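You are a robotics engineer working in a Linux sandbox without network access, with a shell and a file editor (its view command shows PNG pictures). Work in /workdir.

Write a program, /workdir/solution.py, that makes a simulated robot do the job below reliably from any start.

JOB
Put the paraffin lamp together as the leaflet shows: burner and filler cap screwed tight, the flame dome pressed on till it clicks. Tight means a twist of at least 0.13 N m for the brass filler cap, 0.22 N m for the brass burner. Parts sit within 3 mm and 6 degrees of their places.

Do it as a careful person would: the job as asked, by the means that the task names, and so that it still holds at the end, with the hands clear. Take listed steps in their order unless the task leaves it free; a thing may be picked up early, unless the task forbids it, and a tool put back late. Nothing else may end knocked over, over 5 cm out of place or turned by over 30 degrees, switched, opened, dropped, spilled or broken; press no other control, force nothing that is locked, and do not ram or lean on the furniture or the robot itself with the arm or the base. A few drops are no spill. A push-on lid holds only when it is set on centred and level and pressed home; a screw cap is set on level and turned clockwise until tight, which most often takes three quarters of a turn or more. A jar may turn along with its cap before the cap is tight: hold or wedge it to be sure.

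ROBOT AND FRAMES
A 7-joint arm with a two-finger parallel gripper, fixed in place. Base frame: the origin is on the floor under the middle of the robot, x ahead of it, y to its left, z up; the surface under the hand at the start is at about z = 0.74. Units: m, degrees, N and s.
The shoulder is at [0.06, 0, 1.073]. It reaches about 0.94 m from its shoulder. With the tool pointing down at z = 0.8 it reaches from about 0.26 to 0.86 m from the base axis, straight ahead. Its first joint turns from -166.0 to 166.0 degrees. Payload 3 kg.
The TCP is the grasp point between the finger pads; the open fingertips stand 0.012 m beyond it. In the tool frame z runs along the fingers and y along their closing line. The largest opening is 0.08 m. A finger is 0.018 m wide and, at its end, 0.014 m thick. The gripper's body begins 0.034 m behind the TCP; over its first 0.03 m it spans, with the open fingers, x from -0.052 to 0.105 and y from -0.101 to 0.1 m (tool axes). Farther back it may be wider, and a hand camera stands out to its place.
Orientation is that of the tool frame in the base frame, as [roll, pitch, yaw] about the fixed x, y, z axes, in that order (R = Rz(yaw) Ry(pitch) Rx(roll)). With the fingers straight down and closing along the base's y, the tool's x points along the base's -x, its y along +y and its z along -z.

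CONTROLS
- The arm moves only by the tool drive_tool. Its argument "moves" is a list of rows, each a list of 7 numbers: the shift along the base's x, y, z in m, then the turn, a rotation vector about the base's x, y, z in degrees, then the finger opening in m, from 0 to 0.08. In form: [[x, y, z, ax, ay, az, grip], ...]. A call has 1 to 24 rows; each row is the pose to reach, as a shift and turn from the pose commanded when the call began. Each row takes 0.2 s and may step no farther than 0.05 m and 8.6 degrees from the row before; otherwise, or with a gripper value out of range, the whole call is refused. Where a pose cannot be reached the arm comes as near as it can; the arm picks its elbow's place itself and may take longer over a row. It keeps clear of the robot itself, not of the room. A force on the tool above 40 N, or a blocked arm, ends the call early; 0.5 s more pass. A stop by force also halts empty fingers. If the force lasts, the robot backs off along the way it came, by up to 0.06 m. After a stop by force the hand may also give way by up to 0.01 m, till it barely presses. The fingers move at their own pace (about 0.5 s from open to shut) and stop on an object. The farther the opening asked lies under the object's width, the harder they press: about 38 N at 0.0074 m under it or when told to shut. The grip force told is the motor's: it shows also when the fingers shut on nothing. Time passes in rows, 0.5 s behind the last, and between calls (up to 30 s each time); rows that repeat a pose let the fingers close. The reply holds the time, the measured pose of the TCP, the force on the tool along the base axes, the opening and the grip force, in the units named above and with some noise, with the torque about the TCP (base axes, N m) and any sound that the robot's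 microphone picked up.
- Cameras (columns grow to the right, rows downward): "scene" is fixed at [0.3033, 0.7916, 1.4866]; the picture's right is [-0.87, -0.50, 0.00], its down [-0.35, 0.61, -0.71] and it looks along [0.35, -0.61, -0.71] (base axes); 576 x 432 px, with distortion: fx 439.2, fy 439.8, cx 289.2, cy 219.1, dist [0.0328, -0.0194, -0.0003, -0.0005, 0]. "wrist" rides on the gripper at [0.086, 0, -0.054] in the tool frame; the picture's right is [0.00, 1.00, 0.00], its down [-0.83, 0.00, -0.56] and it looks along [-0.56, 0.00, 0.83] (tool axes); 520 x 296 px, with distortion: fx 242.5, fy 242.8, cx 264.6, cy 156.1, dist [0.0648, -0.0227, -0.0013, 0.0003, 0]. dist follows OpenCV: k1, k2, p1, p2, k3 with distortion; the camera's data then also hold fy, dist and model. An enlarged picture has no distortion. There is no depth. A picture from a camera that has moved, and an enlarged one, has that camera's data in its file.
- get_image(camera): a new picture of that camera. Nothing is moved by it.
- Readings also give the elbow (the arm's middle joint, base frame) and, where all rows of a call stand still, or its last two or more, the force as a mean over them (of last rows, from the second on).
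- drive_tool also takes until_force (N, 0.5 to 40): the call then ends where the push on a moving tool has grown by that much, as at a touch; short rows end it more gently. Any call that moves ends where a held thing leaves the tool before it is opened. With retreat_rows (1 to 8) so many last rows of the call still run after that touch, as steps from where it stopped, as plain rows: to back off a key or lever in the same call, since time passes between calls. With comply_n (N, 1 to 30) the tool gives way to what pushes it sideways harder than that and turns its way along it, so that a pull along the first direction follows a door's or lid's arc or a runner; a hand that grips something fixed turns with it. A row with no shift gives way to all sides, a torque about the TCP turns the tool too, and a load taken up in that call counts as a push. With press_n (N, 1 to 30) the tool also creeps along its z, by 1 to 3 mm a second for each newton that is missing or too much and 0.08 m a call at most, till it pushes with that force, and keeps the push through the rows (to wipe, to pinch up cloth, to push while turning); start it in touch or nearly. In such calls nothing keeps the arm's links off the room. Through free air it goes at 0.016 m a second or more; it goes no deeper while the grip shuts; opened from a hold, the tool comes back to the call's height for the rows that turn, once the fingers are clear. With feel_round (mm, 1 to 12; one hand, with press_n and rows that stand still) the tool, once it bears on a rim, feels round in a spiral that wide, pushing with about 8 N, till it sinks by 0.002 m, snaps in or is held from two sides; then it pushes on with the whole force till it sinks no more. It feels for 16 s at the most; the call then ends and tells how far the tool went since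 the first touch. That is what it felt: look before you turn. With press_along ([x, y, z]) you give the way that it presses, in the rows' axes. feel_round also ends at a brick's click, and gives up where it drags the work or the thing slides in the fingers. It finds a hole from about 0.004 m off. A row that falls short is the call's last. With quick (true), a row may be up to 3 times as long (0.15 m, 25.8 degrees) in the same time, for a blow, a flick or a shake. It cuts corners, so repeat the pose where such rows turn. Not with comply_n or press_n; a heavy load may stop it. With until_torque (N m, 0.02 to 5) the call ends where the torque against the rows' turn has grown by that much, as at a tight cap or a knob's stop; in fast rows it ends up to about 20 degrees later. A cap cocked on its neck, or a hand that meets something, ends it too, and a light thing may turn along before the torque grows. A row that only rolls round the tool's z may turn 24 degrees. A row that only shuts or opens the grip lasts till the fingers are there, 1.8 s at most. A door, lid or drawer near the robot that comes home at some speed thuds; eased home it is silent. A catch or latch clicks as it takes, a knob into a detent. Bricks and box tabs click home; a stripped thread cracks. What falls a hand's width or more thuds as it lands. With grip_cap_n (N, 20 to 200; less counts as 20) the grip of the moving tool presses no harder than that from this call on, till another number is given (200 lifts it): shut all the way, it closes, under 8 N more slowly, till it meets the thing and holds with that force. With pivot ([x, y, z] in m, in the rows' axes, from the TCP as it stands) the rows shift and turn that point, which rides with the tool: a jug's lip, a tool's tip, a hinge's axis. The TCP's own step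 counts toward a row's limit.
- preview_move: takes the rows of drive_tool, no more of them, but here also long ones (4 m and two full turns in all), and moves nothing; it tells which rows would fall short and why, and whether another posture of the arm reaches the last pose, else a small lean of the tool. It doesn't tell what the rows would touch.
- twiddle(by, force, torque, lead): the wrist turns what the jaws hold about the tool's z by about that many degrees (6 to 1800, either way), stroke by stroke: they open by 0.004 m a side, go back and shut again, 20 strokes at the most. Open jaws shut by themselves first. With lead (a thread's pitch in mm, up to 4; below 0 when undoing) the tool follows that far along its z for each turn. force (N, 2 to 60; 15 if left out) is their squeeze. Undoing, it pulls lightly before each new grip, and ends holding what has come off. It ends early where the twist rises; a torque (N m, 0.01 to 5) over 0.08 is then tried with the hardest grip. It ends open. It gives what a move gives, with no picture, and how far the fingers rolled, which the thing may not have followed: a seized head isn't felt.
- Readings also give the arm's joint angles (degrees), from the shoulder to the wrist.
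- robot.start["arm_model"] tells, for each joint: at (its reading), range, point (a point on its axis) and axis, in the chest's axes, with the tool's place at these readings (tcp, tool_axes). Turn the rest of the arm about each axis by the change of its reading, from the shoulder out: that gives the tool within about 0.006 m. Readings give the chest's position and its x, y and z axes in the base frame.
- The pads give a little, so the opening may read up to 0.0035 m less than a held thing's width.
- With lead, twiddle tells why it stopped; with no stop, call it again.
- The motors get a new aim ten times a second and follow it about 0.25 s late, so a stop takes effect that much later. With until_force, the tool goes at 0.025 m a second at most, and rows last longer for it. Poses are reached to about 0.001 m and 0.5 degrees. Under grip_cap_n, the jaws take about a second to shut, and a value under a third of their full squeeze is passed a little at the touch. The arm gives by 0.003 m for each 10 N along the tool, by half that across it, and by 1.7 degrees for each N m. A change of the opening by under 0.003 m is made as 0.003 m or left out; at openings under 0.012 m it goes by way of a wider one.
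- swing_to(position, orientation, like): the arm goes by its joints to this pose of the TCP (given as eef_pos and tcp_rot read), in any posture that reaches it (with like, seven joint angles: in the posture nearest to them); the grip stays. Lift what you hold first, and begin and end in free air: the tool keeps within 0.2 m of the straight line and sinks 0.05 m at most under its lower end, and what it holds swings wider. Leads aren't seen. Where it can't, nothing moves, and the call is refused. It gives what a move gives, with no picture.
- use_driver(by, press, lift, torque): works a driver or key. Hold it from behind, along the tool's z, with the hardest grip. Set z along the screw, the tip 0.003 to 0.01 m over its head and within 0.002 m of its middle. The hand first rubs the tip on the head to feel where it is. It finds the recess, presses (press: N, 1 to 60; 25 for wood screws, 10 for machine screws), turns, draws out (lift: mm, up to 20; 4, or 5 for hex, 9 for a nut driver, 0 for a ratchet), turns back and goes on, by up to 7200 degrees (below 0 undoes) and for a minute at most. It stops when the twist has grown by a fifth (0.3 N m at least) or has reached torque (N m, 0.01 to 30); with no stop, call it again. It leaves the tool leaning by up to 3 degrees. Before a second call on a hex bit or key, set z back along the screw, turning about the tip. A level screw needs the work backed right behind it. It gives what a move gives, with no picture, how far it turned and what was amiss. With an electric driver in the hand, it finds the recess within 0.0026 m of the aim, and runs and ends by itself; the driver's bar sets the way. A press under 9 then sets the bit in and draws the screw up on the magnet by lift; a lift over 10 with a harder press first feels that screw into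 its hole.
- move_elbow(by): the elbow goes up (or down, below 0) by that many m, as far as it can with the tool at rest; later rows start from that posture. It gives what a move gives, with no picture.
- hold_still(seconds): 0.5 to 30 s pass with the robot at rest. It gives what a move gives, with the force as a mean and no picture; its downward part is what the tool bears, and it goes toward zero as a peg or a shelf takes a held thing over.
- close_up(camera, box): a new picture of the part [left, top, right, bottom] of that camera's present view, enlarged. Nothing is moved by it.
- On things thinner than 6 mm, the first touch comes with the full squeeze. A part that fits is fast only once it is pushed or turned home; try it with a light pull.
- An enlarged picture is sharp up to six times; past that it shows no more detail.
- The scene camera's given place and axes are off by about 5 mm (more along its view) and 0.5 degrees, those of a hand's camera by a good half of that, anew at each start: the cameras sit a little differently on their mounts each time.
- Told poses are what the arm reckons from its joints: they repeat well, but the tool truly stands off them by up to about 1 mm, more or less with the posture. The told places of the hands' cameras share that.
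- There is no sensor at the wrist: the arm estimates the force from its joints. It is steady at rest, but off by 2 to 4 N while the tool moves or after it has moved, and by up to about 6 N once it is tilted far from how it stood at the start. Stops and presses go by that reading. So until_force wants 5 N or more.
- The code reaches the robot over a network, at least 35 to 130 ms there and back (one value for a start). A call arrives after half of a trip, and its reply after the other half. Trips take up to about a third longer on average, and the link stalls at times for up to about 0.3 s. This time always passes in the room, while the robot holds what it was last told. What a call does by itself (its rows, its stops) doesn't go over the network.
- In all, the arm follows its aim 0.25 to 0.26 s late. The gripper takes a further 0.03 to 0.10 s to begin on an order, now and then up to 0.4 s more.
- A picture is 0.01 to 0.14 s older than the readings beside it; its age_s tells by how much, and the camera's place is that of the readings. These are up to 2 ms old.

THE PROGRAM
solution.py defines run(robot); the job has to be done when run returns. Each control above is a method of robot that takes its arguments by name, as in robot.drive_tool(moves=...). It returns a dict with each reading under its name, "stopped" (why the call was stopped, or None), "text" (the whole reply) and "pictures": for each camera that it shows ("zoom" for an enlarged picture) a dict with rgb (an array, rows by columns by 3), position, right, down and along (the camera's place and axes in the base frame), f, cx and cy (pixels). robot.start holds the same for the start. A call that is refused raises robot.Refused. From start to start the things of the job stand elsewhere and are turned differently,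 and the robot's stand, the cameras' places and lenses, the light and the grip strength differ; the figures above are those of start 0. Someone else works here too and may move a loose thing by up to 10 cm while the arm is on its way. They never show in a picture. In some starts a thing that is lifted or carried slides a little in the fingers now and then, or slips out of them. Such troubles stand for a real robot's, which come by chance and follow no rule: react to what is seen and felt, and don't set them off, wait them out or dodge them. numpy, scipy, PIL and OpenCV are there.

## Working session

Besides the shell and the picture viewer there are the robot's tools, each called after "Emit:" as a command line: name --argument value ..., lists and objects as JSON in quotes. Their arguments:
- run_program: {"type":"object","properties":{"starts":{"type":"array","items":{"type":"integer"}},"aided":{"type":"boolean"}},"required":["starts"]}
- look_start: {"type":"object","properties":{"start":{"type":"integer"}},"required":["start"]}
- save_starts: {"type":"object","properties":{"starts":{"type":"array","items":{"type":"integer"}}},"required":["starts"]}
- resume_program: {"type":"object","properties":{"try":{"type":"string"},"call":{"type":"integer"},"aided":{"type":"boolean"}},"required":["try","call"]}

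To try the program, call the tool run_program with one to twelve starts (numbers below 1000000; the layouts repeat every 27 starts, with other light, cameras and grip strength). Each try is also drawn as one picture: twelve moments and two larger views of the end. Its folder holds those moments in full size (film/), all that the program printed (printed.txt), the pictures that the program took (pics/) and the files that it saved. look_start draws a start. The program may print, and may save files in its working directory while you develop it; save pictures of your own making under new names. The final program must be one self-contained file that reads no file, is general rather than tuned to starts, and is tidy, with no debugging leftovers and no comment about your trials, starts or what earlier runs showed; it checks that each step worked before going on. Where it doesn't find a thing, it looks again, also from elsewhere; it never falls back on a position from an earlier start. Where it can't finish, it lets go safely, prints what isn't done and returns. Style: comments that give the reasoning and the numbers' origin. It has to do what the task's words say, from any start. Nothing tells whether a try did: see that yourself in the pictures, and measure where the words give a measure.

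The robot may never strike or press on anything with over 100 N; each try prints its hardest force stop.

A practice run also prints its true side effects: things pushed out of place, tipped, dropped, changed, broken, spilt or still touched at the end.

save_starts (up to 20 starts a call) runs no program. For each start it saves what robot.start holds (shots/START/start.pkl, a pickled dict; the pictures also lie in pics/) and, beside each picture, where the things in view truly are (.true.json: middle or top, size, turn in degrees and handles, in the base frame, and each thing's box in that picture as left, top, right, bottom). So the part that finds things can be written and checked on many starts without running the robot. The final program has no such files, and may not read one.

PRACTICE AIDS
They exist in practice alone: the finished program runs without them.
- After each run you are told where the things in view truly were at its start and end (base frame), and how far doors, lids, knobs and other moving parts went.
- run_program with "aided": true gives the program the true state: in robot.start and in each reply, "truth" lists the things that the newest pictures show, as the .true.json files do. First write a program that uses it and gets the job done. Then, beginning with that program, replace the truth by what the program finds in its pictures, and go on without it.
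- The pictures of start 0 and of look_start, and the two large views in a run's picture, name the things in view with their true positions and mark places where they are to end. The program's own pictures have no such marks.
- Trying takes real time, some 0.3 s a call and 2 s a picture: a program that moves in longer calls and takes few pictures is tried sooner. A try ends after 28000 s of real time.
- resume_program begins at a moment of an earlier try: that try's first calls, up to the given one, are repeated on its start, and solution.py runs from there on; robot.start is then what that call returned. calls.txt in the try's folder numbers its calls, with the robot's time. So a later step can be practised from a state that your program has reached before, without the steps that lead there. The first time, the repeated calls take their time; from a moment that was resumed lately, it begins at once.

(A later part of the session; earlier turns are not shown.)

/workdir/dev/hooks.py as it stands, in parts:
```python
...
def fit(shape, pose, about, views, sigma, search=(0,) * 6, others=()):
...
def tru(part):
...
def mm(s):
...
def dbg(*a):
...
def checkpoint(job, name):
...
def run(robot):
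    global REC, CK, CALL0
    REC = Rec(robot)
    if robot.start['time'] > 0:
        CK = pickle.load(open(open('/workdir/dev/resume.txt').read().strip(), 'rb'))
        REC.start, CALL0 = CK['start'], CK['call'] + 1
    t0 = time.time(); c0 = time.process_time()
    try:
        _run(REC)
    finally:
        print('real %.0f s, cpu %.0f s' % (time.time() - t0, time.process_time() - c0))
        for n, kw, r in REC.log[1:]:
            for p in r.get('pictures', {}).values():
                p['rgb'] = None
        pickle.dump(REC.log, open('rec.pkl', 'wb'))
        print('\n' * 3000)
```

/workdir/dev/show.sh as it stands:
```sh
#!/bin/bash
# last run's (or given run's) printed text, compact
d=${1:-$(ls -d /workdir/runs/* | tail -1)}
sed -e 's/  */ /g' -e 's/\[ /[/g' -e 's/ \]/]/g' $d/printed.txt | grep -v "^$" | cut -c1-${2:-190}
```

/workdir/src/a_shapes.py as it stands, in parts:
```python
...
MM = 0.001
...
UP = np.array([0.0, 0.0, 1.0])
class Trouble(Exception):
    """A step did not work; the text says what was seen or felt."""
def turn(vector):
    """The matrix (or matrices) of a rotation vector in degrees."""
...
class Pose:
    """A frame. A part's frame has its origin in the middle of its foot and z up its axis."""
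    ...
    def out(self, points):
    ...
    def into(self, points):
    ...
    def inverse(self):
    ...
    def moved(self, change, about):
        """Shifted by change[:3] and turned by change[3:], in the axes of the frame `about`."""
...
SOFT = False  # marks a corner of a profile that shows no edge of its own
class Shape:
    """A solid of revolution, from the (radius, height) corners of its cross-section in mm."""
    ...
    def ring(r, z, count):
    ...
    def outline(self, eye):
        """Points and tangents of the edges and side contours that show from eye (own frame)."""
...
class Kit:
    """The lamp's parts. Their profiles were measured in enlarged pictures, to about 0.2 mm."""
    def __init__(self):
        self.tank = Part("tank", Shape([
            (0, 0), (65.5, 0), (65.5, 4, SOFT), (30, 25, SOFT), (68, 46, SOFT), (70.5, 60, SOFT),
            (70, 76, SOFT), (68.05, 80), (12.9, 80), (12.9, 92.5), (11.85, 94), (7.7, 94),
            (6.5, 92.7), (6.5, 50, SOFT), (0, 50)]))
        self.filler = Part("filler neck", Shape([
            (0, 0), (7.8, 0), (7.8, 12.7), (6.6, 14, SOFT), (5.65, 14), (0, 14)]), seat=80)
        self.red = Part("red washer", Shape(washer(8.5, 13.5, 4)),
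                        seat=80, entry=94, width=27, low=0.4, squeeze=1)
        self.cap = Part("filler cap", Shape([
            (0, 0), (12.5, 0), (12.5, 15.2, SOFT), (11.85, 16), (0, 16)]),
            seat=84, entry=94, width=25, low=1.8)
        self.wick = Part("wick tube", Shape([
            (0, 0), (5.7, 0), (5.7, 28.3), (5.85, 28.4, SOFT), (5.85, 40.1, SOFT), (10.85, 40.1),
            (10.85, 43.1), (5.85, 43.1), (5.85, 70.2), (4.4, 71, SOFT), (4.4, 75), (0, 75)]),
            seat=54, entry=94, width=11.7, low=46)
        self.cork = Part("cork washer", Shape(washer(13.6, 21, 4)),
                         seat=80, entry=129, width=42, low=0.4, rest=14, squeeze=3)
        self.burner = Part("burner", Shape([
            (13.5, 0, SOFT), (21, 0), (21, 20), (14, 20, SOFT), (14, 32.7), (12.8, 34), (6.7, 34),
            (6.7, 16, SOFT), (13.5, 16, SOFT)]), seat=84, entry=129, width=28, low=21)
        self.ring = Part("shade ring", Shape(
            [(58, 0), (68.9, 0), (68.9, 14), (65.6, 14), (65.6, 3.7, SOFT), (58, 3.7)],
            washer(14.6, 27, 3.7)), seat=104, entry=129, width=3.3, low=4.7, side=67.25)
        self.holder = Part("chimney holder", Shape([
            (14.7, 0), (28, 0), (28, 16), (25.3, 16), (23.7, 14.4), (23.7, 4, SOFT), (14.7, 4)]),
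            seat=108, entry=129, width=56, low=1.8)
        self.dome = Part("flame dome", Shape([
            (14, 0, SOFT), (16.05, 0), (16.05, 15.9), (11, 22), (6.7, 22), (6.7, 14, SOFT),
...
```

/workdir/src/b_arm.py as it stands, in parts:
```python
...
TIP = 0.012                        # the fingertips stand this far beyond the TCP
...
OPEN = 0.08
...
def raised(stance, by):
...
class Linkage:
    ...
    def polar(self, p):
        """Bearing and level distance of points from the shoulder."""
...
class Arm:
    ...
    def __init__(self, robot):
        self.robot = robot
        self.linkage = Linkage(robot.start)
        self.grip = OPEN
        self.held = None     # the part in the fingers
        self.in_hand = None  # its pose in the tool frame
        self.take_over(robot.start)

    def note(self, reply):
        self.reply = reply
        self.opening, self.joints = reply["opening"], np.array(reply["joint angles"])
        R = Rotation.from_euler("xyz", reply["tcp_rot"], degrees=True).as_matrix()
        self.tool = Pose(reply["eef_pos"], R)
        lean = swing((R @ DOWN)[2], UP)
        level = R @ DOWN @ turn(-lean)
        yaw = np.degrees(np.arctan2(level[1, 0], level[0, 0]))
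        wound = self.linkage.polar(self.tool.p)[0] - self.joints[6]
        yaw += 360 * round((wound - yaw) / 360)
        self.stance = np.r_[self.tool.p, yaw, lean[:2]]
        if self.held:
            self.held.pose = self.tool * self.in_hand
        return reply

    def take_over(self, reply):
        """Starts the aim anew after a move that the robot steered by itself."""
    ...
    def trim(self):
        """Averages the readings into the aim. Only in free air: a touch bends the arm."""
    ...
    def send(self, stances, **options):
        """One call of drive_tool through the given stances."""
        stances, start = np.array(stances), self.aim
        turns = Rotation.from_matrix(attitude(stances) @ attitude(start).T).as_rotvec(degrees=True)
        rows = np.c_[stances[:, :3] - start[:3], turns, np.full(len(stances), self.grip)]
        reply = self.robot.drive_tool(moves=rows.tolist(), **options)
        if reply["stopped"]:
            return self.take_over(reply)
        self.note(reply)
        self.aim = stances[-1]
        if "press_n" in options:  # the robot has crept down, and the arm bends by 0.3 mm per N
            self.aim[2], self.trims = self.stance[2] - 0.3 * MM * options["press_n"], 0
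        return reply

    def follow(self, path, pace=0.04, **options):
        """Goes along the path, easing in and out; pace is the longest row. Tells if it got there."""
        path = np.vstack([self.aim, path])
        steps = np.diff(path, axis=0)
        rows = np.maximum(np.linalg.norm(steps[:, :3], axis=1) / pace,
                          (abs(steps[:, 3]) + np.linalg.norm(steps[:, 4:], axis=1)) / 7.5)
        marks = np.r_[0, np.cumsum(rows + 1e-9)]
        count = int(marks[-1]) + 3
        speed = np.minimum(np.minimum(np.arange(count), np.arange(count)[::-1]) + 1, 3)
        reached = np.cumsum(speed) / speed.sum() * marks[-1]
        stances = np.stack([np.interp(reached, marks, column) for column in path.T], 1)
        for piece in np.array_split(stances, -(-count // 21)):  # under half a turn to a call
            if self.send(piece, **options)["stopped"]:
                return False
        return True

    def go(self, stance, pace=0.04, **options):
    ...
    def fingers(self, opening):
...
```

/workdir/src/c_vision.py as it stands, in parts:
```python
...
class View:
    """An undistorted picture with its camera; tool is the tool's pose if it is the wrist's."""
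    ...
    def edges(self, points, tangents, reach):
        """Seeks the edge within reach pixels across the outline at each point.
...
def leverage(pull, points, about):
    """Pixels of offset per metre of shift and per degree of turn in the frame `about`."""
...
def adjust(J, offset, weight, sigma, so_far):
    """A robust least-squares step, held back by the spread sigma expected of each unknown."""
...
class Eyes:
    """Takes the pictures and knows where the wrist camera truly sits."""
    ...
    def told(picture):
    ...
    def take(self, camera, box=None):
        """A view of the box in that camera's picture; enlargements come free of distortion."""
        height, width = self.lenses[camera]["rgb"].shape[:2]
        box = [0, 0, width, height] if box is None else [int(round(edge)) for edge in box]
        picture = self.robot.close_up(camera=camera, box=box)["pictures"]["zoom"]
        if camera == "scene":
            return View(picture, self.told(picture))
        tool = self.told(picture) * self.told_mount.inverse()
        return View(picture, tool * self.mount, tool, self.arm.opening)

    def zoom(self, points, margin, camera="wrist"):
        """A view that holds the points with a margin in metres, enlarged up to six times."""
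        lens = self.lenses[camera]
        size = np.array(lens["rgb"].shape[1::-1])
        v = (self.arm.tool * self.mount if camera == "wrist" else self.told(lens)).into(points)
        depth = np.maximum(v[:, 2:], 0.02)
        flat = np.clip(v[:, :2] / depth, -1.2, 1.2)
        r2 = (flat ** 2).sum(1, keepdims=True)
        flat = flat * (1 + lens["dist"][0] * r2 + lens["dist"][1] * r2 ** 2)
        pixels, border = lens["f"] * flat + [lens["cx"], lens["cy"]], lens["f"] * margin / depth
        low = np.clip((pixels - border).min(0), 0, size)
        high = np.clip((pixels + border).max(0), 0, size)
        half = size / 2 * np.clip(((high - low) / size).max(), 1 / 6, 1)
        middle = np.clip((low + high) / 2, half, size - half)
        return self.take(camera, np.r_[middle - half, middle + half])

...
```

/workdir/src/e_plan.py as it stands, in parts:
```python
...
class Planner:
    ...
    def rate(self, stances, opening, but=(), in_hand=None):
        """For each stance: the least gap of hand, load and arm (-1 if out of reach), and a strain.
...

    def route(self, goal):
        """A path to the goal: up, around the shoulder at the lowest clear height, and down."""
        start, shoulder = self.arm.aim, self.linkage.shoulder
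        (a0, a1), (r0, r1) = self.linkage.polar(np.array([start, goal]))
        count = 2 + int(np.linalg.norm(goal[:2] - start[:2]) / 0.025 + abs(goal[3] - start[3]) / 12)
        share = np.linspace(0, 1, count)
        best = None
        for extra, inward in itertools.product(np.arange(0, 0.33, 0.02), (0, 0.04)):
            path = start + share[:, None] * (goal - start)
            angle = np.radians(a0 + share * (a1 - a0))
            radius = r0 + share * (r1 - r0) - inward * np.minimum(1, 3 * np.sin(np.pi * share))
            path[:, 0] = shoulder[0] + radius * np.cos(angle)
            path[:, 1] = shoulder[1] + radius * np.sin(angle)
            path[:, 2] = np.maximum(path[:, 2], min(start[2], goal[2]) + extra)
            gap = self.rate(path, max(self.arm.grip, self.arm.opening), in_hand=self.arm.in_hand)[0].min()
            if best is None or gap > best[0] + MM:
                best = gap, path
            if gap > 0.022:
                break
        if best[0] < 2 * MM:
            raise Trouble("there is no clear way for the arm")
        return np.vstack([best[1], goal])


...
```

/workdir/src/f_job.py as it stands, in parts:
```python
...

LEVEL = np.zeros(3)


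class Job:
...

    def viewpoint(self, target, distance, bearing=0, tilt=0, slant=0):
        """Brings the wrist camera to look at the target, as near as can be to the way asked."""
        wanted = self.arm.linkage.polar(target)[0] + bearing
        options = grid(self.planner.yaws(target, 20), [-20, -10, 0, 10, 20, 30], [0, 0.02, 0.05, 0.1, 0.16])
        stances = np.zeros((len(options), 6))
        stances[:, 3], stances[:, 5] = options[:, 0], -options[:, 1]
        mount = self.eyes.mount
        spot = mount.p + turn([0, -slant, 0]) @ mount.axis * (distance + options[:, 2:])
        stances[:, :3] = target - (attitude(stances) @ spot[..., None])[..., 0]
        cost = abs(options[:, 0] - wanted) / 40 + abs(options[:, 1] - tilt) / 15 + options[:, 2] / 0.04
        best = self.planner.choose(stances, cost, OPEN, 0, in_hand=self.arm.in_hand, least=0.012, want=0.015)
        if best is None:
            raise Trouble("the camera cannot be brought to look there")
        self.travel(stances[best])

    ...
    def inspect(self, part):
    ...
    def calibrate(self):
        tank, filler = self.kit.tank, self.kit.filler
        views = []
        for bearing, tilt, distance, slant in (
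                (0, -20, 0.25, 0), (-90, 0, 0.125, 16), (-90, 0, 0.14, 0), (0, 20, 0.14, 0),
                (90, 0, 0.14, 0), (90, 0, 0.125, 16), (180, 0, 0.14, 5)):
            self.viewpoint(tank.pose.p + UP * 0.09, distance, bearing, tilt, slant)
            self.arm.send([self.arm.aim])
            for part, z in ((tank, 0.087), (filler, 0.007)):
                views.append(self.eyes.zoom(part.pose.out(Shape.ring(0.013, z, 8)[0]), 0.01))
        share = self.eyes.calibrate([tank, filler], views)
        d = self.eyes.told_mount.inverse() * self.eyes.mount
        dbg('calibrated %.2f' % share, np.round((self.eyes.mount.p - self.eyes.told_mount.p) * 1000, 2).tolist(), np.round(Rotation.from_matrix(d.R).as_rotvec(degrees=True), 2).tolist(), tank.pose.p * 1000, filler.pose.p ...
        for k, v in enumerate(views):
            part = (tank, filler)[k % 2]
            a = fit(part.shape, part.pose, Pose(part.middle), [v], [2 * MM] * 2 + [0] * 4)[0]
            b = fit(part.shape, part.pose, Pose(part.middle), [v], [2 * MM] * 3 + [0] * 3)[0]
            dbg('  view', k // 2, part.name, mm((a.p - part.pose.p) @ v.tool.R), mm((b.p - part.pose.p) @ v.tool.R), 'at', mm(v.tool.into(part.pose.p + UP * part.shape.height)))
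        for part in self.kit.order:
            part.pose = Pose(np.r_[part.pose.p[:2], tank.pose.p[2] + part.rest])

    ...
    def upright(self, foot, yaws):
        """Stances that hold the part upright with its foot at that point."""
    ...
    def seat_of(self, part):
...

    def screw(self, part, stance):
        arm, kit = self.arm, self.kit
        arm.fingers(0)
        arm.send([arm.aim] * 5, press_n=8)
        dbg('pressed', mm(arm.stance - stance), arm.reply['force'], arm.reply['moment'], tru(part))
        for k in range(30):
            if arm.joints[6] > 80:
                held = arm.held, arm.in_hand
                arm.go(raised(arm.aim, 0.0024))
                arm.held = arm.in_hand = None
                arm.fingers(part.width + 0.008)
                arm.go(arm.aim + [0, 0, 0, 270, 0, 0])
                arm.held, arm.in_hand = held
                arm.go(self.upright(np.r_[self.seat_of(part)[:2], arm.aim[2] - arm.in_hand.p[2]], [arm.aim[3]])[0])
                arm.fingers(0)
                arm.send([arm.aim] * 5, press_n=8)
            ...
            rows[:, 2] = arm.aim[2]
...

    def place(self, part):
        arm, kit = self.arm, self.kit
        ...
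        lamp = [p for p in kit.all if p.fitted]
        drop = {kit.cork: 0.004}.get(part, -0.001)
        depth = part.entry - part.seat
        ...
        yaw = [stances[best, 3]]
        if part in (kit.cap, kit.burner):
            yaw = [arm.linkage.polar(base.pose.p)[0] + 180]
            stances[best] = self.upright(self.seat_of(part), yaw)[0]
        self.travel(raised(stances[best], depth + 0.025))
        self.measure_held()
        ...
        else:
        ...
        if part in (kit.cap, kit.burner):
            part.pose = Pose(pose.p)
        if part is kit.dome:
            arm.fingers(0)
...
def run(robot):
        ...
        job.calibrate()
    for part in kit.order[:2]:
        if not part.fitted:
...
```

Emit:
resume_program --try "runs/013_start0" --call 80 --aided true

```text
start 0: the program ran to its end; ended at 289 s after 18 calls; force stops 0; side effects: none; picture: runs/015_start0/film.png
truly, at the start (base frame, m): paraffin lamp tank middle [0.576, 0.15, 0.787], turned -31.0 degrees; small red washer middle [0.79, -0.194, 0.742], turned 175.0 degrees; wick tube middle [0.744, 0.155, 0.777], turned 153.0 degrees; cork washer middle [0.546, -0.006, 0.756], turned -119.0 degrees; shade ring middle [0.819, -0.036, 0.747], turned -170.0 degrees; chimney holder middle [0.506, 0.504, 0.748], turned 43.0 degrees; glass chimney middle [0.768, 0.318, 0.81], turned 162.0 degrees; lamp shade middle [0.572, -0.291, 0.789], turned -150.0 degrees; brass filler cap middle [0.666, -0.118, 0.748], turned -85.0 degrees; brass burner middle [0.676, 0.44, 0.757], turned -138.0 degrees; steel flame dome middle [0.8, 0.166, 0.751], turned 50.0 degrees; wick block middle [0.58, 0.3, 0.763], turned -90.0 degrees; washer board middle [0.533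, -0.028, 0.747], turned -119.0 degrees
truly, at the end (base frame, m): paraffin lamp tank middle [0.577, 0.15, 0.787], turned -31.0 degrees; small red washer middle [0.622, 0.122, 0.822], turned 75.0 degrees; wick tube middle [0.744, 0.155, 0.777], turned 153.0 degrees; cork washer middle [0.546, -0.006, 0.756], turned -119.0 degrees; shade ring middle [0.819, -0.036, 0.747], turned -170.0 degrees; chimney holder middle [0.506, 0.504, 0.748], turned 43.0 degrees; glass chimney middle [0.768, 0.318, 0.81], turned 162.0 degrees; lamp shade middle [0.572, -0.291, 0.789], turned -150.0 degrees; brass filler cap middle [0.622, 0.122, 0.832], turned 41.0 degrees; brass burner middle [0.676, 0.44, 0.757], turned -138.0 degrees; steel flame dome middle [0.8, 0.166, 0.751], turned 50.0 degrees; wick block middle [0.58, 0.3, 0.763], turned -90.0 degrees; washer board middle [0.533, -0.028, 0.747], turned -119.0 degrees; paraffin lamp leaflet middle [0.972, 0.327, 0.873], turned -89.0 degrees
```

```bash
cd /workdir && dev/show.sh "" 400 | sed -e 's/\[0.62[0-9]*, 0.12[0-9]*, /[/g' -e 's/, 0, \[0.74, 0.834\]//'
```

```text
start t 180.2 [0.8379] j7 -20.9 F [0.4, -0.4, -0.3] Mz -0.21 o 0.0382 [([0.832], 47.0, 0, [0.824, 0.84]), ([0.577, 0.15, 0.787], -31.0)] fingers rolled: 175.0 / strokes: 4 / stopped: the twist at the wrist rose to the torque asked for
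tw 0.10 t 191.6 [0.8378] j7 -20.6 F [0.3, -0.1, -0.4] Mz -0.21 o 0.0378 [([0.832], 47.0, 0, [0.824, 0.84]), ([0.577, 0.15, 0.787], -31.0)] fingers rolled: 0.0 / strokes: 2 / stopped: the twist at the wrist rose to the torque asked for
tw 0.13 t 203.2 [0.8378] j7 -20.7 F [0.6, -0.6, -1.5] Mz -0.22 o 0.0378 [([0.832], 46.0, 0, [0.824, 0.84]), ([0.577, 0.15, 0.787], -31.0)] fingers rolled: 0.0 / strokes: 2 / stopped: the twist at the wrist rose to the torque asked for
tw 0.20 t 215.5 [0.8377] j7 -19.2 F [1.4, 0.3, -0.5] Mz -0.18 o 0.0378 [([0.832], 46.0, 0, [0.824, 0.84]), ([0.577, 0.15, 0.787], -31.0)] fingers rolled: 0.0 / strokes: 2 / stopped: the twist at the wrist rose to the torque asked for
tw 0.25 t 227.3 [0.8377] j7 -16.1 F [1.6, 1.0, 0.0] Mz -0.09 o 0.0378 [([0.832], 44.0, 0, [0.824, 0.84]), ([0.577, 0.15, 0.787], -31.0)] fingers rolled: 1.0 / strokes: 2 / stopped: the twist at the wrist rose to the torque asked for
tw 0.30 t 252.9 [0.838] j7 71.6 F [0.9, -0.1, -0.7] Mz -0.33 o 0.0378 [([0.832], 42.0, 0, [0.824, 0.84]), ([0.577, 0.15, 0.787], -31.0)] fingers rolled: 90.0 / strokes: 4
tw 0.40 t 269.5 [0.838] j7 94.5 F [0.9, 0.8, -0.5] Mz -0.15 o 0.038 [([0.832], 42.0, 0, [0.824, 0.84]), ([0.577, 0.15, 0.787], -31.0)] fingers rolled: 90.0 / strokes: 2
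open t 270.8 [0.839] j7 40.8 F [1.3, 1.0, -2.2] Mz -0.33 o 0.0319 [([0.832], 42.0, 0, [0.824, 0.84]), ([0.577, 0.15, 0.787], -31.0)] 
shut t 271.9 [0.8385] j7 40.9 F [3.6, -1.3, -0.1] Mz -0.33 o 0.0239 [([0.832], 42.0, 0, [0.824, 0.84]), ([0.577, 0.15, 0.787], -31.0)] 
turn t 277.3 [0.8386] j7 84.0 F [1.5, 0.6, -1.0] Mz 0.0 o 0.0241 [([0.832], 41.0, 0, [0.824, 0.84]), ([0.577, 0.15, 0.787], -31.0)] 
open t 278.4 [0.8387] j7 84.0 F [1.1, 0.1, -1.2] Mz -0.19 o 0.0321 [([0.832], 41.0, 0, [0.824, 0.84]), ([0.577, 0.15, 0.787], -31.0)] 
open t 279.8 [0.8383] j7 30.4 F [2.5, 0.2, -1.8] Mz -0.03 o 0.0321 [([0.832], 41.0, 0, [0.824, 0.84]), ([0.577, 0.15, 0.787], -31.0)] 
shut t 280.9 [0.8384] j7 30.9 F [1.1, -0.5, -1.5] Mz -0.08 o 0.0241 [([0.832], 41.0, 0, [0.824, 0.84]), ([0.577, 0.15, 0.787], -31.0)] 
turn t 283.5 [0.8386] j7 83.6 F [0.1, 0.2, -0.3] Mz -0.07 o 0.0241 [([0.832], 41.0, 0, [0.824, 0.84]), ([0.577, 0.15, 0.787], -31.0)] 
open t 284.6 [0.8386] j7 83.7 F [0.7, 0.1, -0.3] Mz -0.25 o 0.0321 [([0.832], 41.0, 0, [0.824, 0.84]), ([0.577, 0.15, 0.787], -31.0)] 
open t 286.0 [0.8382] j7 30.2 F [1.0, -0.1, -1.1] Mz -0.13 o 0.0321 [([0.832], 41.0, 0, [0.824, 0.84]), ([0.577, 0.15, 0.787], -31.0)] 
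shut t 287.1 [0.8382] j7 30.3 F [1.6, 0.4, -1.3] Mz -0.03 o 0.0241 [([0.832], 41.0, 0, [0.824, 0.84]), ([0.577, 0.15, 0.787], -31.0)] 
turn t 288.3 [0.8386] j7 84.3 F [-1.2, 0.6, 0.4] Mz -0.14 o 0.0241 [([0.832], 41.0, 0, [0.824, 0.84]), ([0.577, 0.15, 0.787], -31.0)] 
open t 289.4 [0.8386] j7 84.4 F [0.0, 1.0, -0.4] Mz -0.19 o 0.0321 [([0.832], 41.0, 0, [0.824, 0.84]), ([0.577, 0.15, 0.787], -31.0)] 
```

```bash
cd /workdir && python3 dev/mont.py /tmp/m.png 3 1 runs/012_start0/ov/05{7,8}.jpg runs/012_start0/ov/06{4,6,8}.jpg runs/012_start0/ov/074.jpg && echo ok
```

```text
ok
```

View /tmp/m.png

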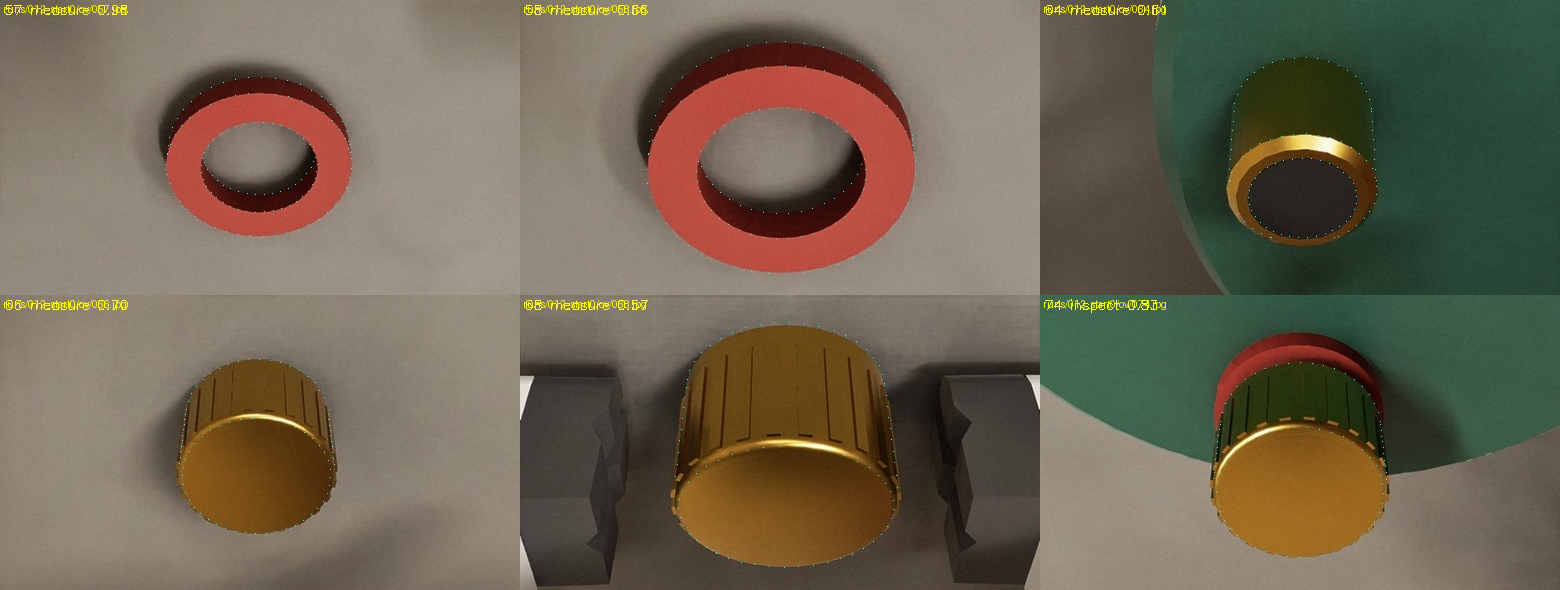

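```bash
cd /workdir && python3 - <<'E'
import pickle,numpy as np
log=pickle.load(open('runs/012_start0/rec.pkl','rb'))
print({k:v for k,v in log[30][2].items() if k!='truth'})
for i in list(range(29,33))+list(range(50,59))+list(range(2,10)):
    n,kw,r=log[i]
    z=r.get('pictures',{}).get('zoom')
    print(i,n,r.get('time'),r.get('eef_pos'),r.get('tcp_rot'), (z['position'],z['along'],z.get('age_s')) if z else '')
E
```

```text
{'stopped': None, 'text': '3.85 times; it has an f, cx and cy of its own', '3.85 times; it has an f, cx and cy of its own': '', 'pictures': {'zoom': {'position': array([ 0.8738, -0.2157,  0.8506]), 'right': array([-2.541e-01, -9.672e-01,  1.000e-04]), 'down': array([-0.8005,  0.2104,  0.5612]), 'along': array([-0.5428,  0.1426, -0.8277]), 'f': 933.8, 'cx': 260.2, 'cy': 80.9, 'age_s': 0.131, 'rgb': None}}}
29 drive_tool 34.0 [0.7899, -0.1937, 0.7974] [-180.0, -0.1, -14.7] 
30 close_up None None None (array([ 0.8738, -0.2157,  0.8506]), array([-0.5428,  0.1426, -0.8277]), 0.131)
31 close_up None None None (array([ 0.8737, -0.2157,  0.85  ]), array([-0.5433,  0.1426, -0.8274]), 0.131)
32 drive_tool 35.7 [0.791, -0.1936, 0.7644] [-180.0, 0.0, -14.7] 
50 drive_tool 61.0 [0.6657, -0.1182, 0.8091] [180.0, -0.1, -120.8] 
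51 close_up None None None (array([ 0.6224, -0.1923,  0.8624]), array([ 0.2881,  0.4819, -0.8275]), 0.116)
52 close_up None None None (array([ 0.6225, -0.1922,  0.8623]), array([ 0.2879,  0.4818, -0.8276]), 0.106)
53 drive_tool 62.7 [0.6673, -0.1188, 0.7761] [180.0, -0.1, -120.8] 
54 drive_tool 64.4 [0.6673, -0.1185, 0.7586] [180.0, -0.1, -120.8] 
55 drive_tool 66.2 [0.6671, -0.1184, 0.7544] [180.0, -0.1, -120.8] 
56 close_up None None None (array([ 0.6236, -0.1925,  0.8075]), array([ 0.2879,  0.4816, -0.8278]), 0.118)
57 drive_tool 67.9 [0.6671, -0.1184, 0.7545] [-179.9, -0.1, -120.8] 
58 close_up None None None (array([ 0.6236, -0.1925,  0.8076]), array([ 0.2879,  0.4816, -0.8278]), 0.121)
2 drive_tool 3.2 [0.5767, 0.1502, 0.9932] [-180.0, -19.9, -173.7] 
3 close_up None None None (array([0.5151, 0.1429, 1.0725]), array([ 0.2461,  0.0263, -0.9689]), 0.138)
4 close_up None None None (array([0.5151, 0.1429, 1.0725]), array([ 0.2461,  0.0263, -0.9689]), 0.111)
5 drive_tool 7.4 [0.573, 0.1607, 0.8568] [179.7, 0.1, 106.0] 
6 drive_tool 8.2 [0.5731, 0.1604, 0.857] [179.7, 0.1, 106.1] 
7 close_up None None None (array([0.5496, 0.2431, 0.91  ]), array([ 0.1604, -0.541 , -0.8256]), 0.121)
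8 close_up None None None (array([0.5496, 0.2431, 0.91  ]), array([ 0.1604, -0.541 , -0.8256]), 0.137)
9 drive_tool 9.8 [0.5775, 0.1436, 0.8927] [-179.9, 0.2, 106.1] 
```

```bash
cd /workdir && ls runs/012_start0/pics | head -8 && cat runs/012_start0/pics/003_zoom.json | head -c 600; cat > dev/off.py <<'E'
"""offline access to the program's classes and to a run's pictures"""
import glob, pickle, json, os, sys
import numpy as np
from PIL import Image
G={}
def load_src():
    src=''.join(open(f).read() for f in sorted(glob.glob('/workdir/src/*.py')))
    exec(compile(src,'SRC','exec'),G); return G
def run_pics(run):
    """[(call, picture dict with rgb, kw, opening)]"""
    log=pickle.load(open(run+'/rec.pkl','rb'))
    files=sorted(glob.glob(run+'/pics/*_zoom.png'))
    zs=[];op=0.08
    for i,(n,kw,r) in enumerate(log):
        op=r.get('opening',op)
        if n=='close_up': zs.append((i,r['pictures']['zoom'],kw,op))
    assert len(files)==len(zs),(len(files),len(zs))
    for f,z in zip(files,zs): z[1]['rgb']=np.array(Image.open(f).convert('RGB'))
    return log,zs
E
cat > dev/ba2.py <<'E'
import sys; sys.path.insert(0,'/workdir/dev')
from off import *
globals().update(load_src())
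np.set_printoptions(suppress=True,precision=2,linewidth=200)
kit=Kit(); views=[]
for run,last in (('runs/010_start0',25),('runs/011_start0',25),('runs/012_start0',28)):
    log,zs=run_pics(run); st=log[0][2]
    tool0=Pose(st['eef_pos'],Rotation.from_euler('xyz',st['tcp_rot'],degrees=True).as_matrix())
    tm=tool0.inverse()*Eyes.told(st['pictures']['wrist'])
    for i,p,kw,op in zs:
        if i<=last:
            tool=Eyes.told(p)*tm.inverse(); views.append(View(p,tool*tm,tool,op))
print(len(views))
m0=Pose(tm.p+np.array([1.5,-0.3,0.6])*MM, tm.R@turn([-0.2,0.4,0.05]))
parts=[kit.tank,kit.filler]
P=[np.array([577.2,149.9,740.0])*MM,np.array([622.5,122.5,820])*MM]
groups={}
def gid(k,r,z,shape):
    for c in shape.circles:
        if abs(c[0]-r)<2e-5 and abs(c[1]-z)<2e-5: return (k,'c',round(c[0]*1e3,2),round(c[1]*1e3,2))
    for (r0,z0),(r1,z1) in zip(shape.start,shape.end):
        if z0<z<z1 and abs(r0+(r1-r0)*(z-z0)/(z1-z0)-r)<1e-4: return (k,'s',round(r0*1e3,2),round(z0*1e3,2))
    return (k,'?',0,0)
NV=len(views); NG=40
n=12+2*NG+3*NV
sigma=np.r_[[4*MM]*3,[.5]*3,[10*MM]*6,[0.4*MM]*2*NG,[0.12*MM]*3*NV]
x=np.zeros(n)
for it in range(7):
    mount=m0.moved(x[:6],m0); rows=[]
    for vi,v in enumerate(views):
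        v.camera=Pose(v.tool.p+x[12+2*NG+3*vi:][:3],v.tool.R)*mount
        for k,part in enumerate(parts):
            pose=Pose(P[k]+x[6+3*k:9+3*k])
            pts,tan=v.outline(part.shape,pose)
            if not len(pts): continue
            loc=pose.into(pts); r=np.hypot(loc[:,0],loc[:,1]); rad=np.c_[loc[:,:2]/r[:,None],0*r]
            g=np.array([groups.setdefault(gid(k,a,b,part.shape),len(groups)) for a,b in zip(r,loc[:,2])])
            pts=pts+rad*x[12+2*g][:,None]+UP*x[13+2*g][:,None]
            off,w,pull=v.edges(pts,tan,8 if it<2 else 3)
            J=np.zeros((len(pts),n)); J[:,:6]=-leverage(pull,pts,v.tool*m0); J[:,6+3*k:9+3*k]=pull
            J[np.arange(len(g)),12+2*g]=(pull*rad).sum(1); J[np.arange(len(g)),13+2*g]=pull[:,2]
            J[:,12+2*NG+3*vi:][:,:3]=-pull
            rows.append(np.c_[J,off,w,g])
    rows=np.vstack(rows); x+=adjust(rows[:,:n],rows[:,n],rows[:,n+1],sigma,x)
print('mount',(mount.p-tm.p)*1e3,Rotation.from_matrix((tm.inverse()*mount).R).as_rotvec(degrees=True))
print((P[0]+x[6:9])*1e3,(P[1]+x[9:12])*1e3)
for key,g in groups.items():
    s=rows[:,-1]==g
    print(key,'n',s.sum(),'dr,dz',x[12+2*g:14+2*g]*1e3,'w %.2f inl %.2f'%(rows[s,n+1].mean(),(abs(rows[s,n])<1).mean()))
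print('view shifts rms',np.sqrt((x[12+2*NG:]**2).mean())*1e3)
E
python3 dev/ba2.py
```

```text
000_scene.json
000_scene.png
000_wrist.json
000_wrist.png
003_zoom.json
003_zoom.png
004_zoom.json
004_zoom.png
{"position": [0.5151, 0.1429, 1.0725], "right": [-0.1098, 0.994, -0.001], "down": [0.963, 0.1067, 0.2475], "along": [0.2461, 0.0263, -0.9689], "f": 1436.3, "cx": 260.4, "cy": 153.9, "age_s": 0.138}44
mount [ 1.62 -0.3   0.67] [-0.24  0.41  0.03]
[577.18 149.93 739.86] [622.53 122.53 819.94]
(0, 'c', np.float64(68.05), np.float64(80.0)) n 1347 dr,dz [-0.12 -0.1 ] w 0.94 inl 0.89
(0, 'c', np.float64(12.9), np.float64(80.0)) n 580 dr,dz [ 0.05 -0.05] w 0.98 inl 0.92
(0, 'c', np.float64(12.9), np.float64(92.5)) n 1061 dr,dz [0.1 0.2] w 1.00 inl 0.98
(0, 'c', np.float64(11.85), np.float64(94.0)) n 1272 dr,dz [-0.06  0.  ] w 0.97 inl 0.90
(0, 'c', np.float64(7.7), np.float64(94.0)) n 1139 dr,dz [0.23 0.02] w 0.97 inl 0.94
(0, 'c', np.float64(6.5), np.float64(92.7)) n 1027 dr,dz [0.2  0.02] w 1.00 inl 0.91
(0, 's', np.float64(70.5), np.float64(60.0)) n 84 dr,dz [0.35 0.01] w 1.00 inl 0.67
(0, 's', np.float64(12.9), np.float64(80.0)) n 162 dr,dz [ 0.01 -0.  ] w 0.99 inl 0.90
(1, 'c', np.float64(7.8), np.float64(0.0)) n 604 dr,dz [ 0.12 -0.16] w 1.00 inl 0.94
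(1, 'c', np.float64(7.8), np.float64(12.7)) n 934 dr,dz [0.16 0.1 ] w 1.00 inl 0.94
(1, 'c', np.float64(5.65), np.float64(14.0)) n 999 dr,dz [ 0.11 -0.04] w 1.00 inl 0.99
(1, 's', np.float64(7.8), np.float64(0.0)) n 432 dr,dz [0.12 0.  ] w 1.00 inl 0.88
(0, 'c', np.float64(65.5), np.float64(0.0)) n 151 dr,dz [0.01 0.03] w 1.00 inl 0.88
(0, 's', np.float64(70.0), np.float64(76.0)) n 18 dr,dz [-0.03 -0.01] w 1.00 inl 0.56
(1, 's', np.float64(7.8), np.float64(12.7)) n 24 dr,dz [0.1  0.09] w 1.00 inl 0.62
(0, 's', np.float64(65.5), np.float64(0.0)) n 4 dr,dz [0.07 0.  ] w 1.00 inl 1.00
(0, 's', np.float64(68.0), np.float64(46.0)) n 32 dr,dz [ 0.59 -0.1 ] w 1.00 inl 0.84
view shifts rms 0.09716232519646033
```

```bash
cd /workdir && python3 - <<'E'
p='src/a_shapes.py'; s=open(p).read()
s=s.replace('''(68, 46, SOFT), (70.5, 60, SOFT),
            (70, 76, SOFT), (68.05, 80), (12.9, 80), (12.9, 92.5), (11.85, 94), (7.7, 94),
            (6.5, 92.7), (6.5, 50, SOFT), (0, 50)]))''','''(68.6, 46, SOFT), (70.9, 60, SOFT),
            (70, 76, SOFT), (67.95, 79.9), (12.97, 80), (12.97, 92.7), (11.8, 94), (7.9, 94),
            (6.7, 92.75), (6.7, 50, SOFT), (0, 50)]))''')
s=s.replace("(0, 0), (7.8, 0), (7.8, 12.7), (6.6, 14, SOFT), (5.65, 14), (0, 14)]), seat=80)","(0, 0), (7.95, 0), (7.95, 12.8), (6.75, 14, SOFT), (5.75, 14), (0, 14)]), seat=80)")
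s=s.replace("(67.95, 79.9)","(67.9, 80)")
open(p,'w').write(s)
E
cat > dev/t_cal.py <<'E'
import sys; sys.path.insert(0,'/workdir/dev')
from off import *
globals().update(load_src())
np.set_printoptions(suppress=True,precision=2,linewidth=200)
for run,last in (('runs/010_start0',25),('runs/011_start0',25),('runs/012_start0',28)):
    kit=Kit(); views=[]
    log,zs=run_pics(run); st=log[0][2]
    class R: start=st
    arm=Arm(R); eyes=Eyes(R,arm); tm=eyes.told_mount
    for i,p,kw,op in zs:
        if i<=last:
            tool=Eyes.told(p)*tm.inverse(); views.append(View(p,tool*tm,tool,op))
    kit.tank.pose=Pose([.576,.150,.74]); kit.filler.pose=Pose([.6215,.1227,.82])
    sh=eyes.calibrate([kit.tank,kit.filler],views)
    print(run,'%.2f'%sh,(eyes.mount.p-tm.p)*1e3,Rotation.from_matrix((tm.inverse()*eyes.mount).R).as_rotvec(degrees=True),kit.tank.pose.p*1e3,kit.filler.pose.p*1e3)
E
python3 dev/t_cal.py
```

```text
runs/010_start0 0.89 [ 1.5  -0.15  0.73] [-0.2   0.39  0.08] [577.14 149.99 739.81] [622.5  122.53 819.79]
runs/011_start0 0.94 [1.57 0.15 1.06] [-0.27  0.31  0.24] [577.19 149.93 739.6 ] [622.42 122.37 819.64]
runs/012_start0 0.95 [ 1.39 -0.76 -0.15] [-0.14  0.52 -0.27] [577.16 149.88 740.52] [622.63 122.77 820.59]
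```

```bash
cd /workdir && python3 - <<'E'
p='src/c_vision.py'; s=open(p).read()
old=s[s.index('        picture = self.robot.close_up(camera=camera, box=box)'):s.index('    def zoom(self')]
new='''        if camera == "scene":
            picture = self.robot.close_up(camera=camera, box=box)["pictures"]["zoom"]
            return View(picture, self.told(picture))
        # A picture is older than the pose told with it, and the arm now and then creeps by half
        # a millimetre, so only a picture counts before which the tool has stood still.
        for _ in range(4):
            picture = self.robot.close_up(camera=camera, box=box)["pictures"]["zoom"]
            before, tool = self.arm.tool, self.told(picture) * self.told_mount.inverse()
            self.arm.tool = tool
            if np.linalg.norm(tool.p - before.p) < 0.22 * MM:
                break
        return View(picture, tool * self.mount, tool, self.arm.opening)

'''
s=s.replace(old,new)
open(p,'w').write(s)

p='src/b_arm.py'; s=open(p).read()
old=s[s.index('        if reply["stopped"]:\n            return self.take_over(reply)'):s.index('    def follow(self')]
new='''        if reply["stopped"]:
            return self.take_over(reply)
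        self.aim = stances[-1]
        return self.note(reply)

    def press(self, force, stances=None, **options):
        """Pushes down with that force, standing still or through the stances, and eases off."""
        stances = [self.aim] * 6 if stances is None else stances
        reply = self.send(stances, press_n=force, press_along=[0, 0, -1], **options)
        if not reply["stopped"]:
            # The robot has crept down by itself, and the arm is bent by 0.3 mm for each newton.
            self.aim = np.r_[self.aim[:2], self.stance[2] - 0.3 * MM * force, self.aim[3:]]
            self.send([raised(self.aim, 0.3 * MM * force)])
        return reply

    def rolls(self, yaw, step=20):
        """Stances that only roll the upright tool to that yaw."""
        count = int(abs(yaw - self.aim[3]) / step) + 1
        return np.linspace(self.aim, np.r_[self.aim[:3], yaw, self.aim[4:]], count + 1)[1:]

'''
s=s.replace(old,new)
s=s.replace('''        if self.held:
            self.held.pose''','''        self.heard += [line for line in reply["text"].splitlines() if line.startswith("heard")]
        if self.held:
            self.held.pose''')
s=s.replace('''        self.take_over(robot.start)
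''','''        self.heard = []
        self.take_over(robot.start)
''')
open(p,'w').write(s)

p='src/e_plan.py'; s=open(p).read()
s=s.replace('''    def route(self, goal):''','''    def sweep(self, place, opening, but):
        """The widest range of yaws, high end first, that the upright tool can roll through there."""
        yaws = self.yaws(place, 5)[::-1]
        stances = np.c_[np.tile(place, (len(yaws), 1)), yaws, np.zeros((len(yaws), 2))]
        clear = self.rate(stances, opening, but)[0] > 3 * MM
        runs = [yaws[list(run)] for free, run in
                itertools.groupby(range(len(yaws)), clear.__getitem__) if free]
        run = max(runs, key=len, default=[])
        if len(run) < 8:
            raise Trouble("the hand has no room to turn")
        return run[0], run[-1]

    def route(self, goal):''')
open(p,'w').write(s)

p='src/a_shapes.py'; s=open(p).read()
s=s.replace("seat=84, entry=94, width=25, low=1.8)","seat=84, entry=94, width=25, low=3)")
s=s.replace("seat=84, entry=129, width=28, low=21)","seat=84, entry=129, width=28, low=22.5)")
open(p,'w').write(s)

p='src/f_job.py'; s=open(p).read()
s=s.replace("bearing=0, tilt=0, slant=0):","bearing=0, tilt=0, slant=(0, 0)):")
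s=s.replace("spot = mount.p + turn([0, -slant, 0]) @ mount.axis * (distance + options[:, 2:])","spot = mount.out(turn([*slant, 0])[:, 2] * (distance + options[:, 2:]))")
old=s[s.index("        for bearing, tilt, distance, slant in ("):s.index("        share = self.eyes.calibrate")]
new='''        for bearing, tilt, distance, slant in (
                (0, -20, 0.25, (0, 0)), (-90, 0, 0.15, (0, 20)), (-90, 0, 0.125, (-16, 0)),
                (0, 20, 0.15, (0, 0)), (90, 0, 0.15, (0, 20)), (90, 0, 0.125, (-16, 0)),
                (180, 0, 0.15, (0, 0))):
            self.viewpoint(tank.pose.p + UP * 0.09, distance, bearing, tilt, slant)
            views.append(self.eyes.zoom(tank.pose.out(Shape.ring(0.07, 0.08, 12)[0]), 0.006))
            for part, z in ((tank, 0.087), (filler, 0.007)):
                views.append(self.eyes.zoom(part.pose.out(Shape.ring(0.013, z, 8)[0]), 0.01))
'''
s=s.replace(old,new)
old=s[s.index("        for k, v in enumerate(views):"):s.index("        for part in self.kit.order:\n            part.pose = Pose(np.r_[part.pose.p[:2], tank")]
s=s.replace(old,"")
old=s[s.index("    def screw(self, part, stance):"):s.index("    def place(self, part):")]
new='''    def height_left(self, part):
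        """How far a part on its neck still stands over its seat."""
        view = self.eyes.zoom(part.pose.out(part.shape.skin), 0.005)
        pose, share = fit(part.shape, part.pose, Pose(part.middle), [view],
                          [0.15 * MM, 0.15 * MM, 3 * MM, 0, 0, 0], [0, 0, 3 * MM, 0, 0, 0])
        part.pose = Pose(np.r_[part.pose.p[:2], pose.p[2]])
        dbg('left %.2f' % ((pose.p[2] - self.seat_of(part)[2]) * 1000), mm(pose.p - part.pose.p), 'share %.2f' % share, tru(part), tru(self.kit.tank))
        return pose.p[2] - self.seat_of(part)[2]

    def screw(self, part):
        arm, kit = self.arm, self.kit
        over = lambda low: part.pose.p + UP * (low + TIP)
        opening = part.width + 0.008
        high, low = self.planner.sweep(self.seat_of(part) + UP * (part.low + TIP), opening, [part, kit.tank, kit.filler, kit.red, kit.wick, kit.cork])
        dbg('sweep', high, low)
        left = self.height_left(part)
        arm.grip = opening
        arm.go(np.r_[over(part.low), arm.aim[3], 0, 0], 0.01)
        for _ in range(10):
            arc = min(high - low, left / PITCH * 360 + 40)
            arm.send(arm.rolls(low + arc))
            arm.go(np.r_[over(part.low), arm.aim[3], 0, 0], 0.01)
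            arm.fingers(part.width - 0.004)
            r = arm.press(5, [arm.aim] * 3 + list(arm.rolls(low)))
            dbg('stroke %.0f' % arc, mm(arm.stance[:3] - over(part.low)), r['force'], r['gripper_force'])
            arm.fingers(opening)
            left = self.height_left(part)
            if left < 0.3 * MM:
                break
        checkpoint(self, 'down ' + part.name)
        width, tips = (0.025, part.low) if part is kit.cap else (0.042, 0.011)
        arm.fingers(width + 0.008)
        high, low = self.planner.sweep(over(tips), width + 0.014, [part, kit.tank, kit.wick, kit.cork] + [kit.red, kit.filler] * (part is kit.cap))
        dbg('sweep', high, low)
        for _ in range(4):
            arm.go(np.r_[over(max(tips, part.low)), arm.aim[3], 0, 0], 0.01)
            arm.send(arm.rolls(high))
            arm.go(np.r_[over(tips), high, 0, 0], 0.01)
            r = arm.take_over(self.robot.twiddle(by=min(high - low, 80), force=30, torque=0.19 if part is kit.cap else 0.3, lead=PITCH / MM))
            arm.grip = arm.opening
            dbg('twiddled', mm(arm.stance - np.r_[over(tips), high, 0, 0]), tru(part), tru(kit.tank))
            if 'rose' in r['text']:
                break
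        arm.go(raised(arm.aim, 0.055), 0.015)
        arm.trim()
        arm.fingers(OPEN)
        part.pose = Pose(self.seat_of(part))
        self.inspect(part)

'''
s=s.replace(old,new)
s=s.replace("LEVEL = np.zeros(3)\n","LEVEL = np.zeros(3)\nPITCH = 1.5 * MM\n")
s=s.replace('''        if part in (kit.cap, kit.burner):
            yaw = [arm.linkage.polar(base.pose.p)[0] + 180]
            stances[best] = self.upright(self.seat_of(part), yaw)[0]
''','')
s=s.replace("drop = {kit.cork: 0.004}.get(part, -0.001)","drop = {kit.cork: 0.004, kit.cap: 0.0035, kit.burner: 0.0035}.get(part, -0.001)")
s=s.replace('''        if part in (kit.cap, kit.burner):
            checkpoint(self, 'on ' + part.name)
            self.screw(part, stance)
''','''        if arm.stance[2] > stance[2] + drop + 0.002:
            arm.press(8)
            dbg('pressed', mm(arm.stance - stance), arm.reply['force'], tru(part))
''')
s=s.replace('''            part.pose = Pose(pose.p)
''','''            part.pose = Pose(np.r_[part.pose.p[:2], pose.p[2]])
            self.screw(part)
''')
s=s.replace("kit.order[:2]","kit.order")
open(p,'w').write(s)
E
cat src/*.py dev/hooks.py > solution.py; python3 -c "import ast;ast.parse(open('solution.py').read())"
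```

```text
(no output)
```

Emit:
run_program --starts '[0]' --aided true

```text
start 0: the program ran to its end; ended at 495 s after 412 calls; force stops 0; side effects: none; picture: runs/016_start0/film.png
truly, at the start (base frame, m): paraffin lamp tank middle [0.576, 0.15, 0.787], turned -31.0 degrees; small red washer middle [0.79, -0.194, 0.742], turned 175.0 degrees; wick tube middle [0.744, 0.155, 0.777], turned 153.0 degrees; cork washer middle [0.546, -0.006, 0.756], turned -119.0 degrees; shade ring middle [0.819, -0.036, 0.747], turned -170.0 degrees; chimney holder middle [0.506, 0.504, 0.748], turned 43.0 degrees; glass chimney middle [0.768, 0.318, 0.81], turned 162.0 degrees; lamp shade middle [0.572, -0.291, 0.789], turned -150.0 degrees; brass filler cap middle [0.666, -0.118, 0.748], turned -85.0 degrees; brass burner middle [0.676, 0.44, 0.757], turned -138.0 degrees; steel flame dome middle [0.8, 0.166, 0.751], turned 50.0 degrees; wick block middle [0.58, 0.3, 0.763], turned -90.0 degrees; washer board middle [0.533, -0.028, 0.747], turned -119.0 degrees
truly, at the end (base frame, m): paraffin lamp tank middle [0.577, 0.15, 0.787], turned -33.0 degrees; wick tube middle [0.578, 0.149, 0.831], turned 25.0 degrees; shade ring middle [0.577, 0.149, 0.851], turned 77.0 degrees; chimney holder middle [0.578, 0.15, 0.856], turned 40.0 degrees; glass chimney middle [0.578, 0.15, 0.922], turned 164.0 degrees; lamp shade middle [0.578, 0.15, 0.897], turned -155.0 degrees; brass burner middle [0.577, 0.15, 0.841], turned -151.0 degrees; steel flame dome middle [0.577, 0.15, 0.869], turned 70.0 degrees; wick block middle [0.58, 0.3, 0.763], turned -90.0 degrees; washer board middle [0.533, -0.028, 0.747], turned -119.0 degrees
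```

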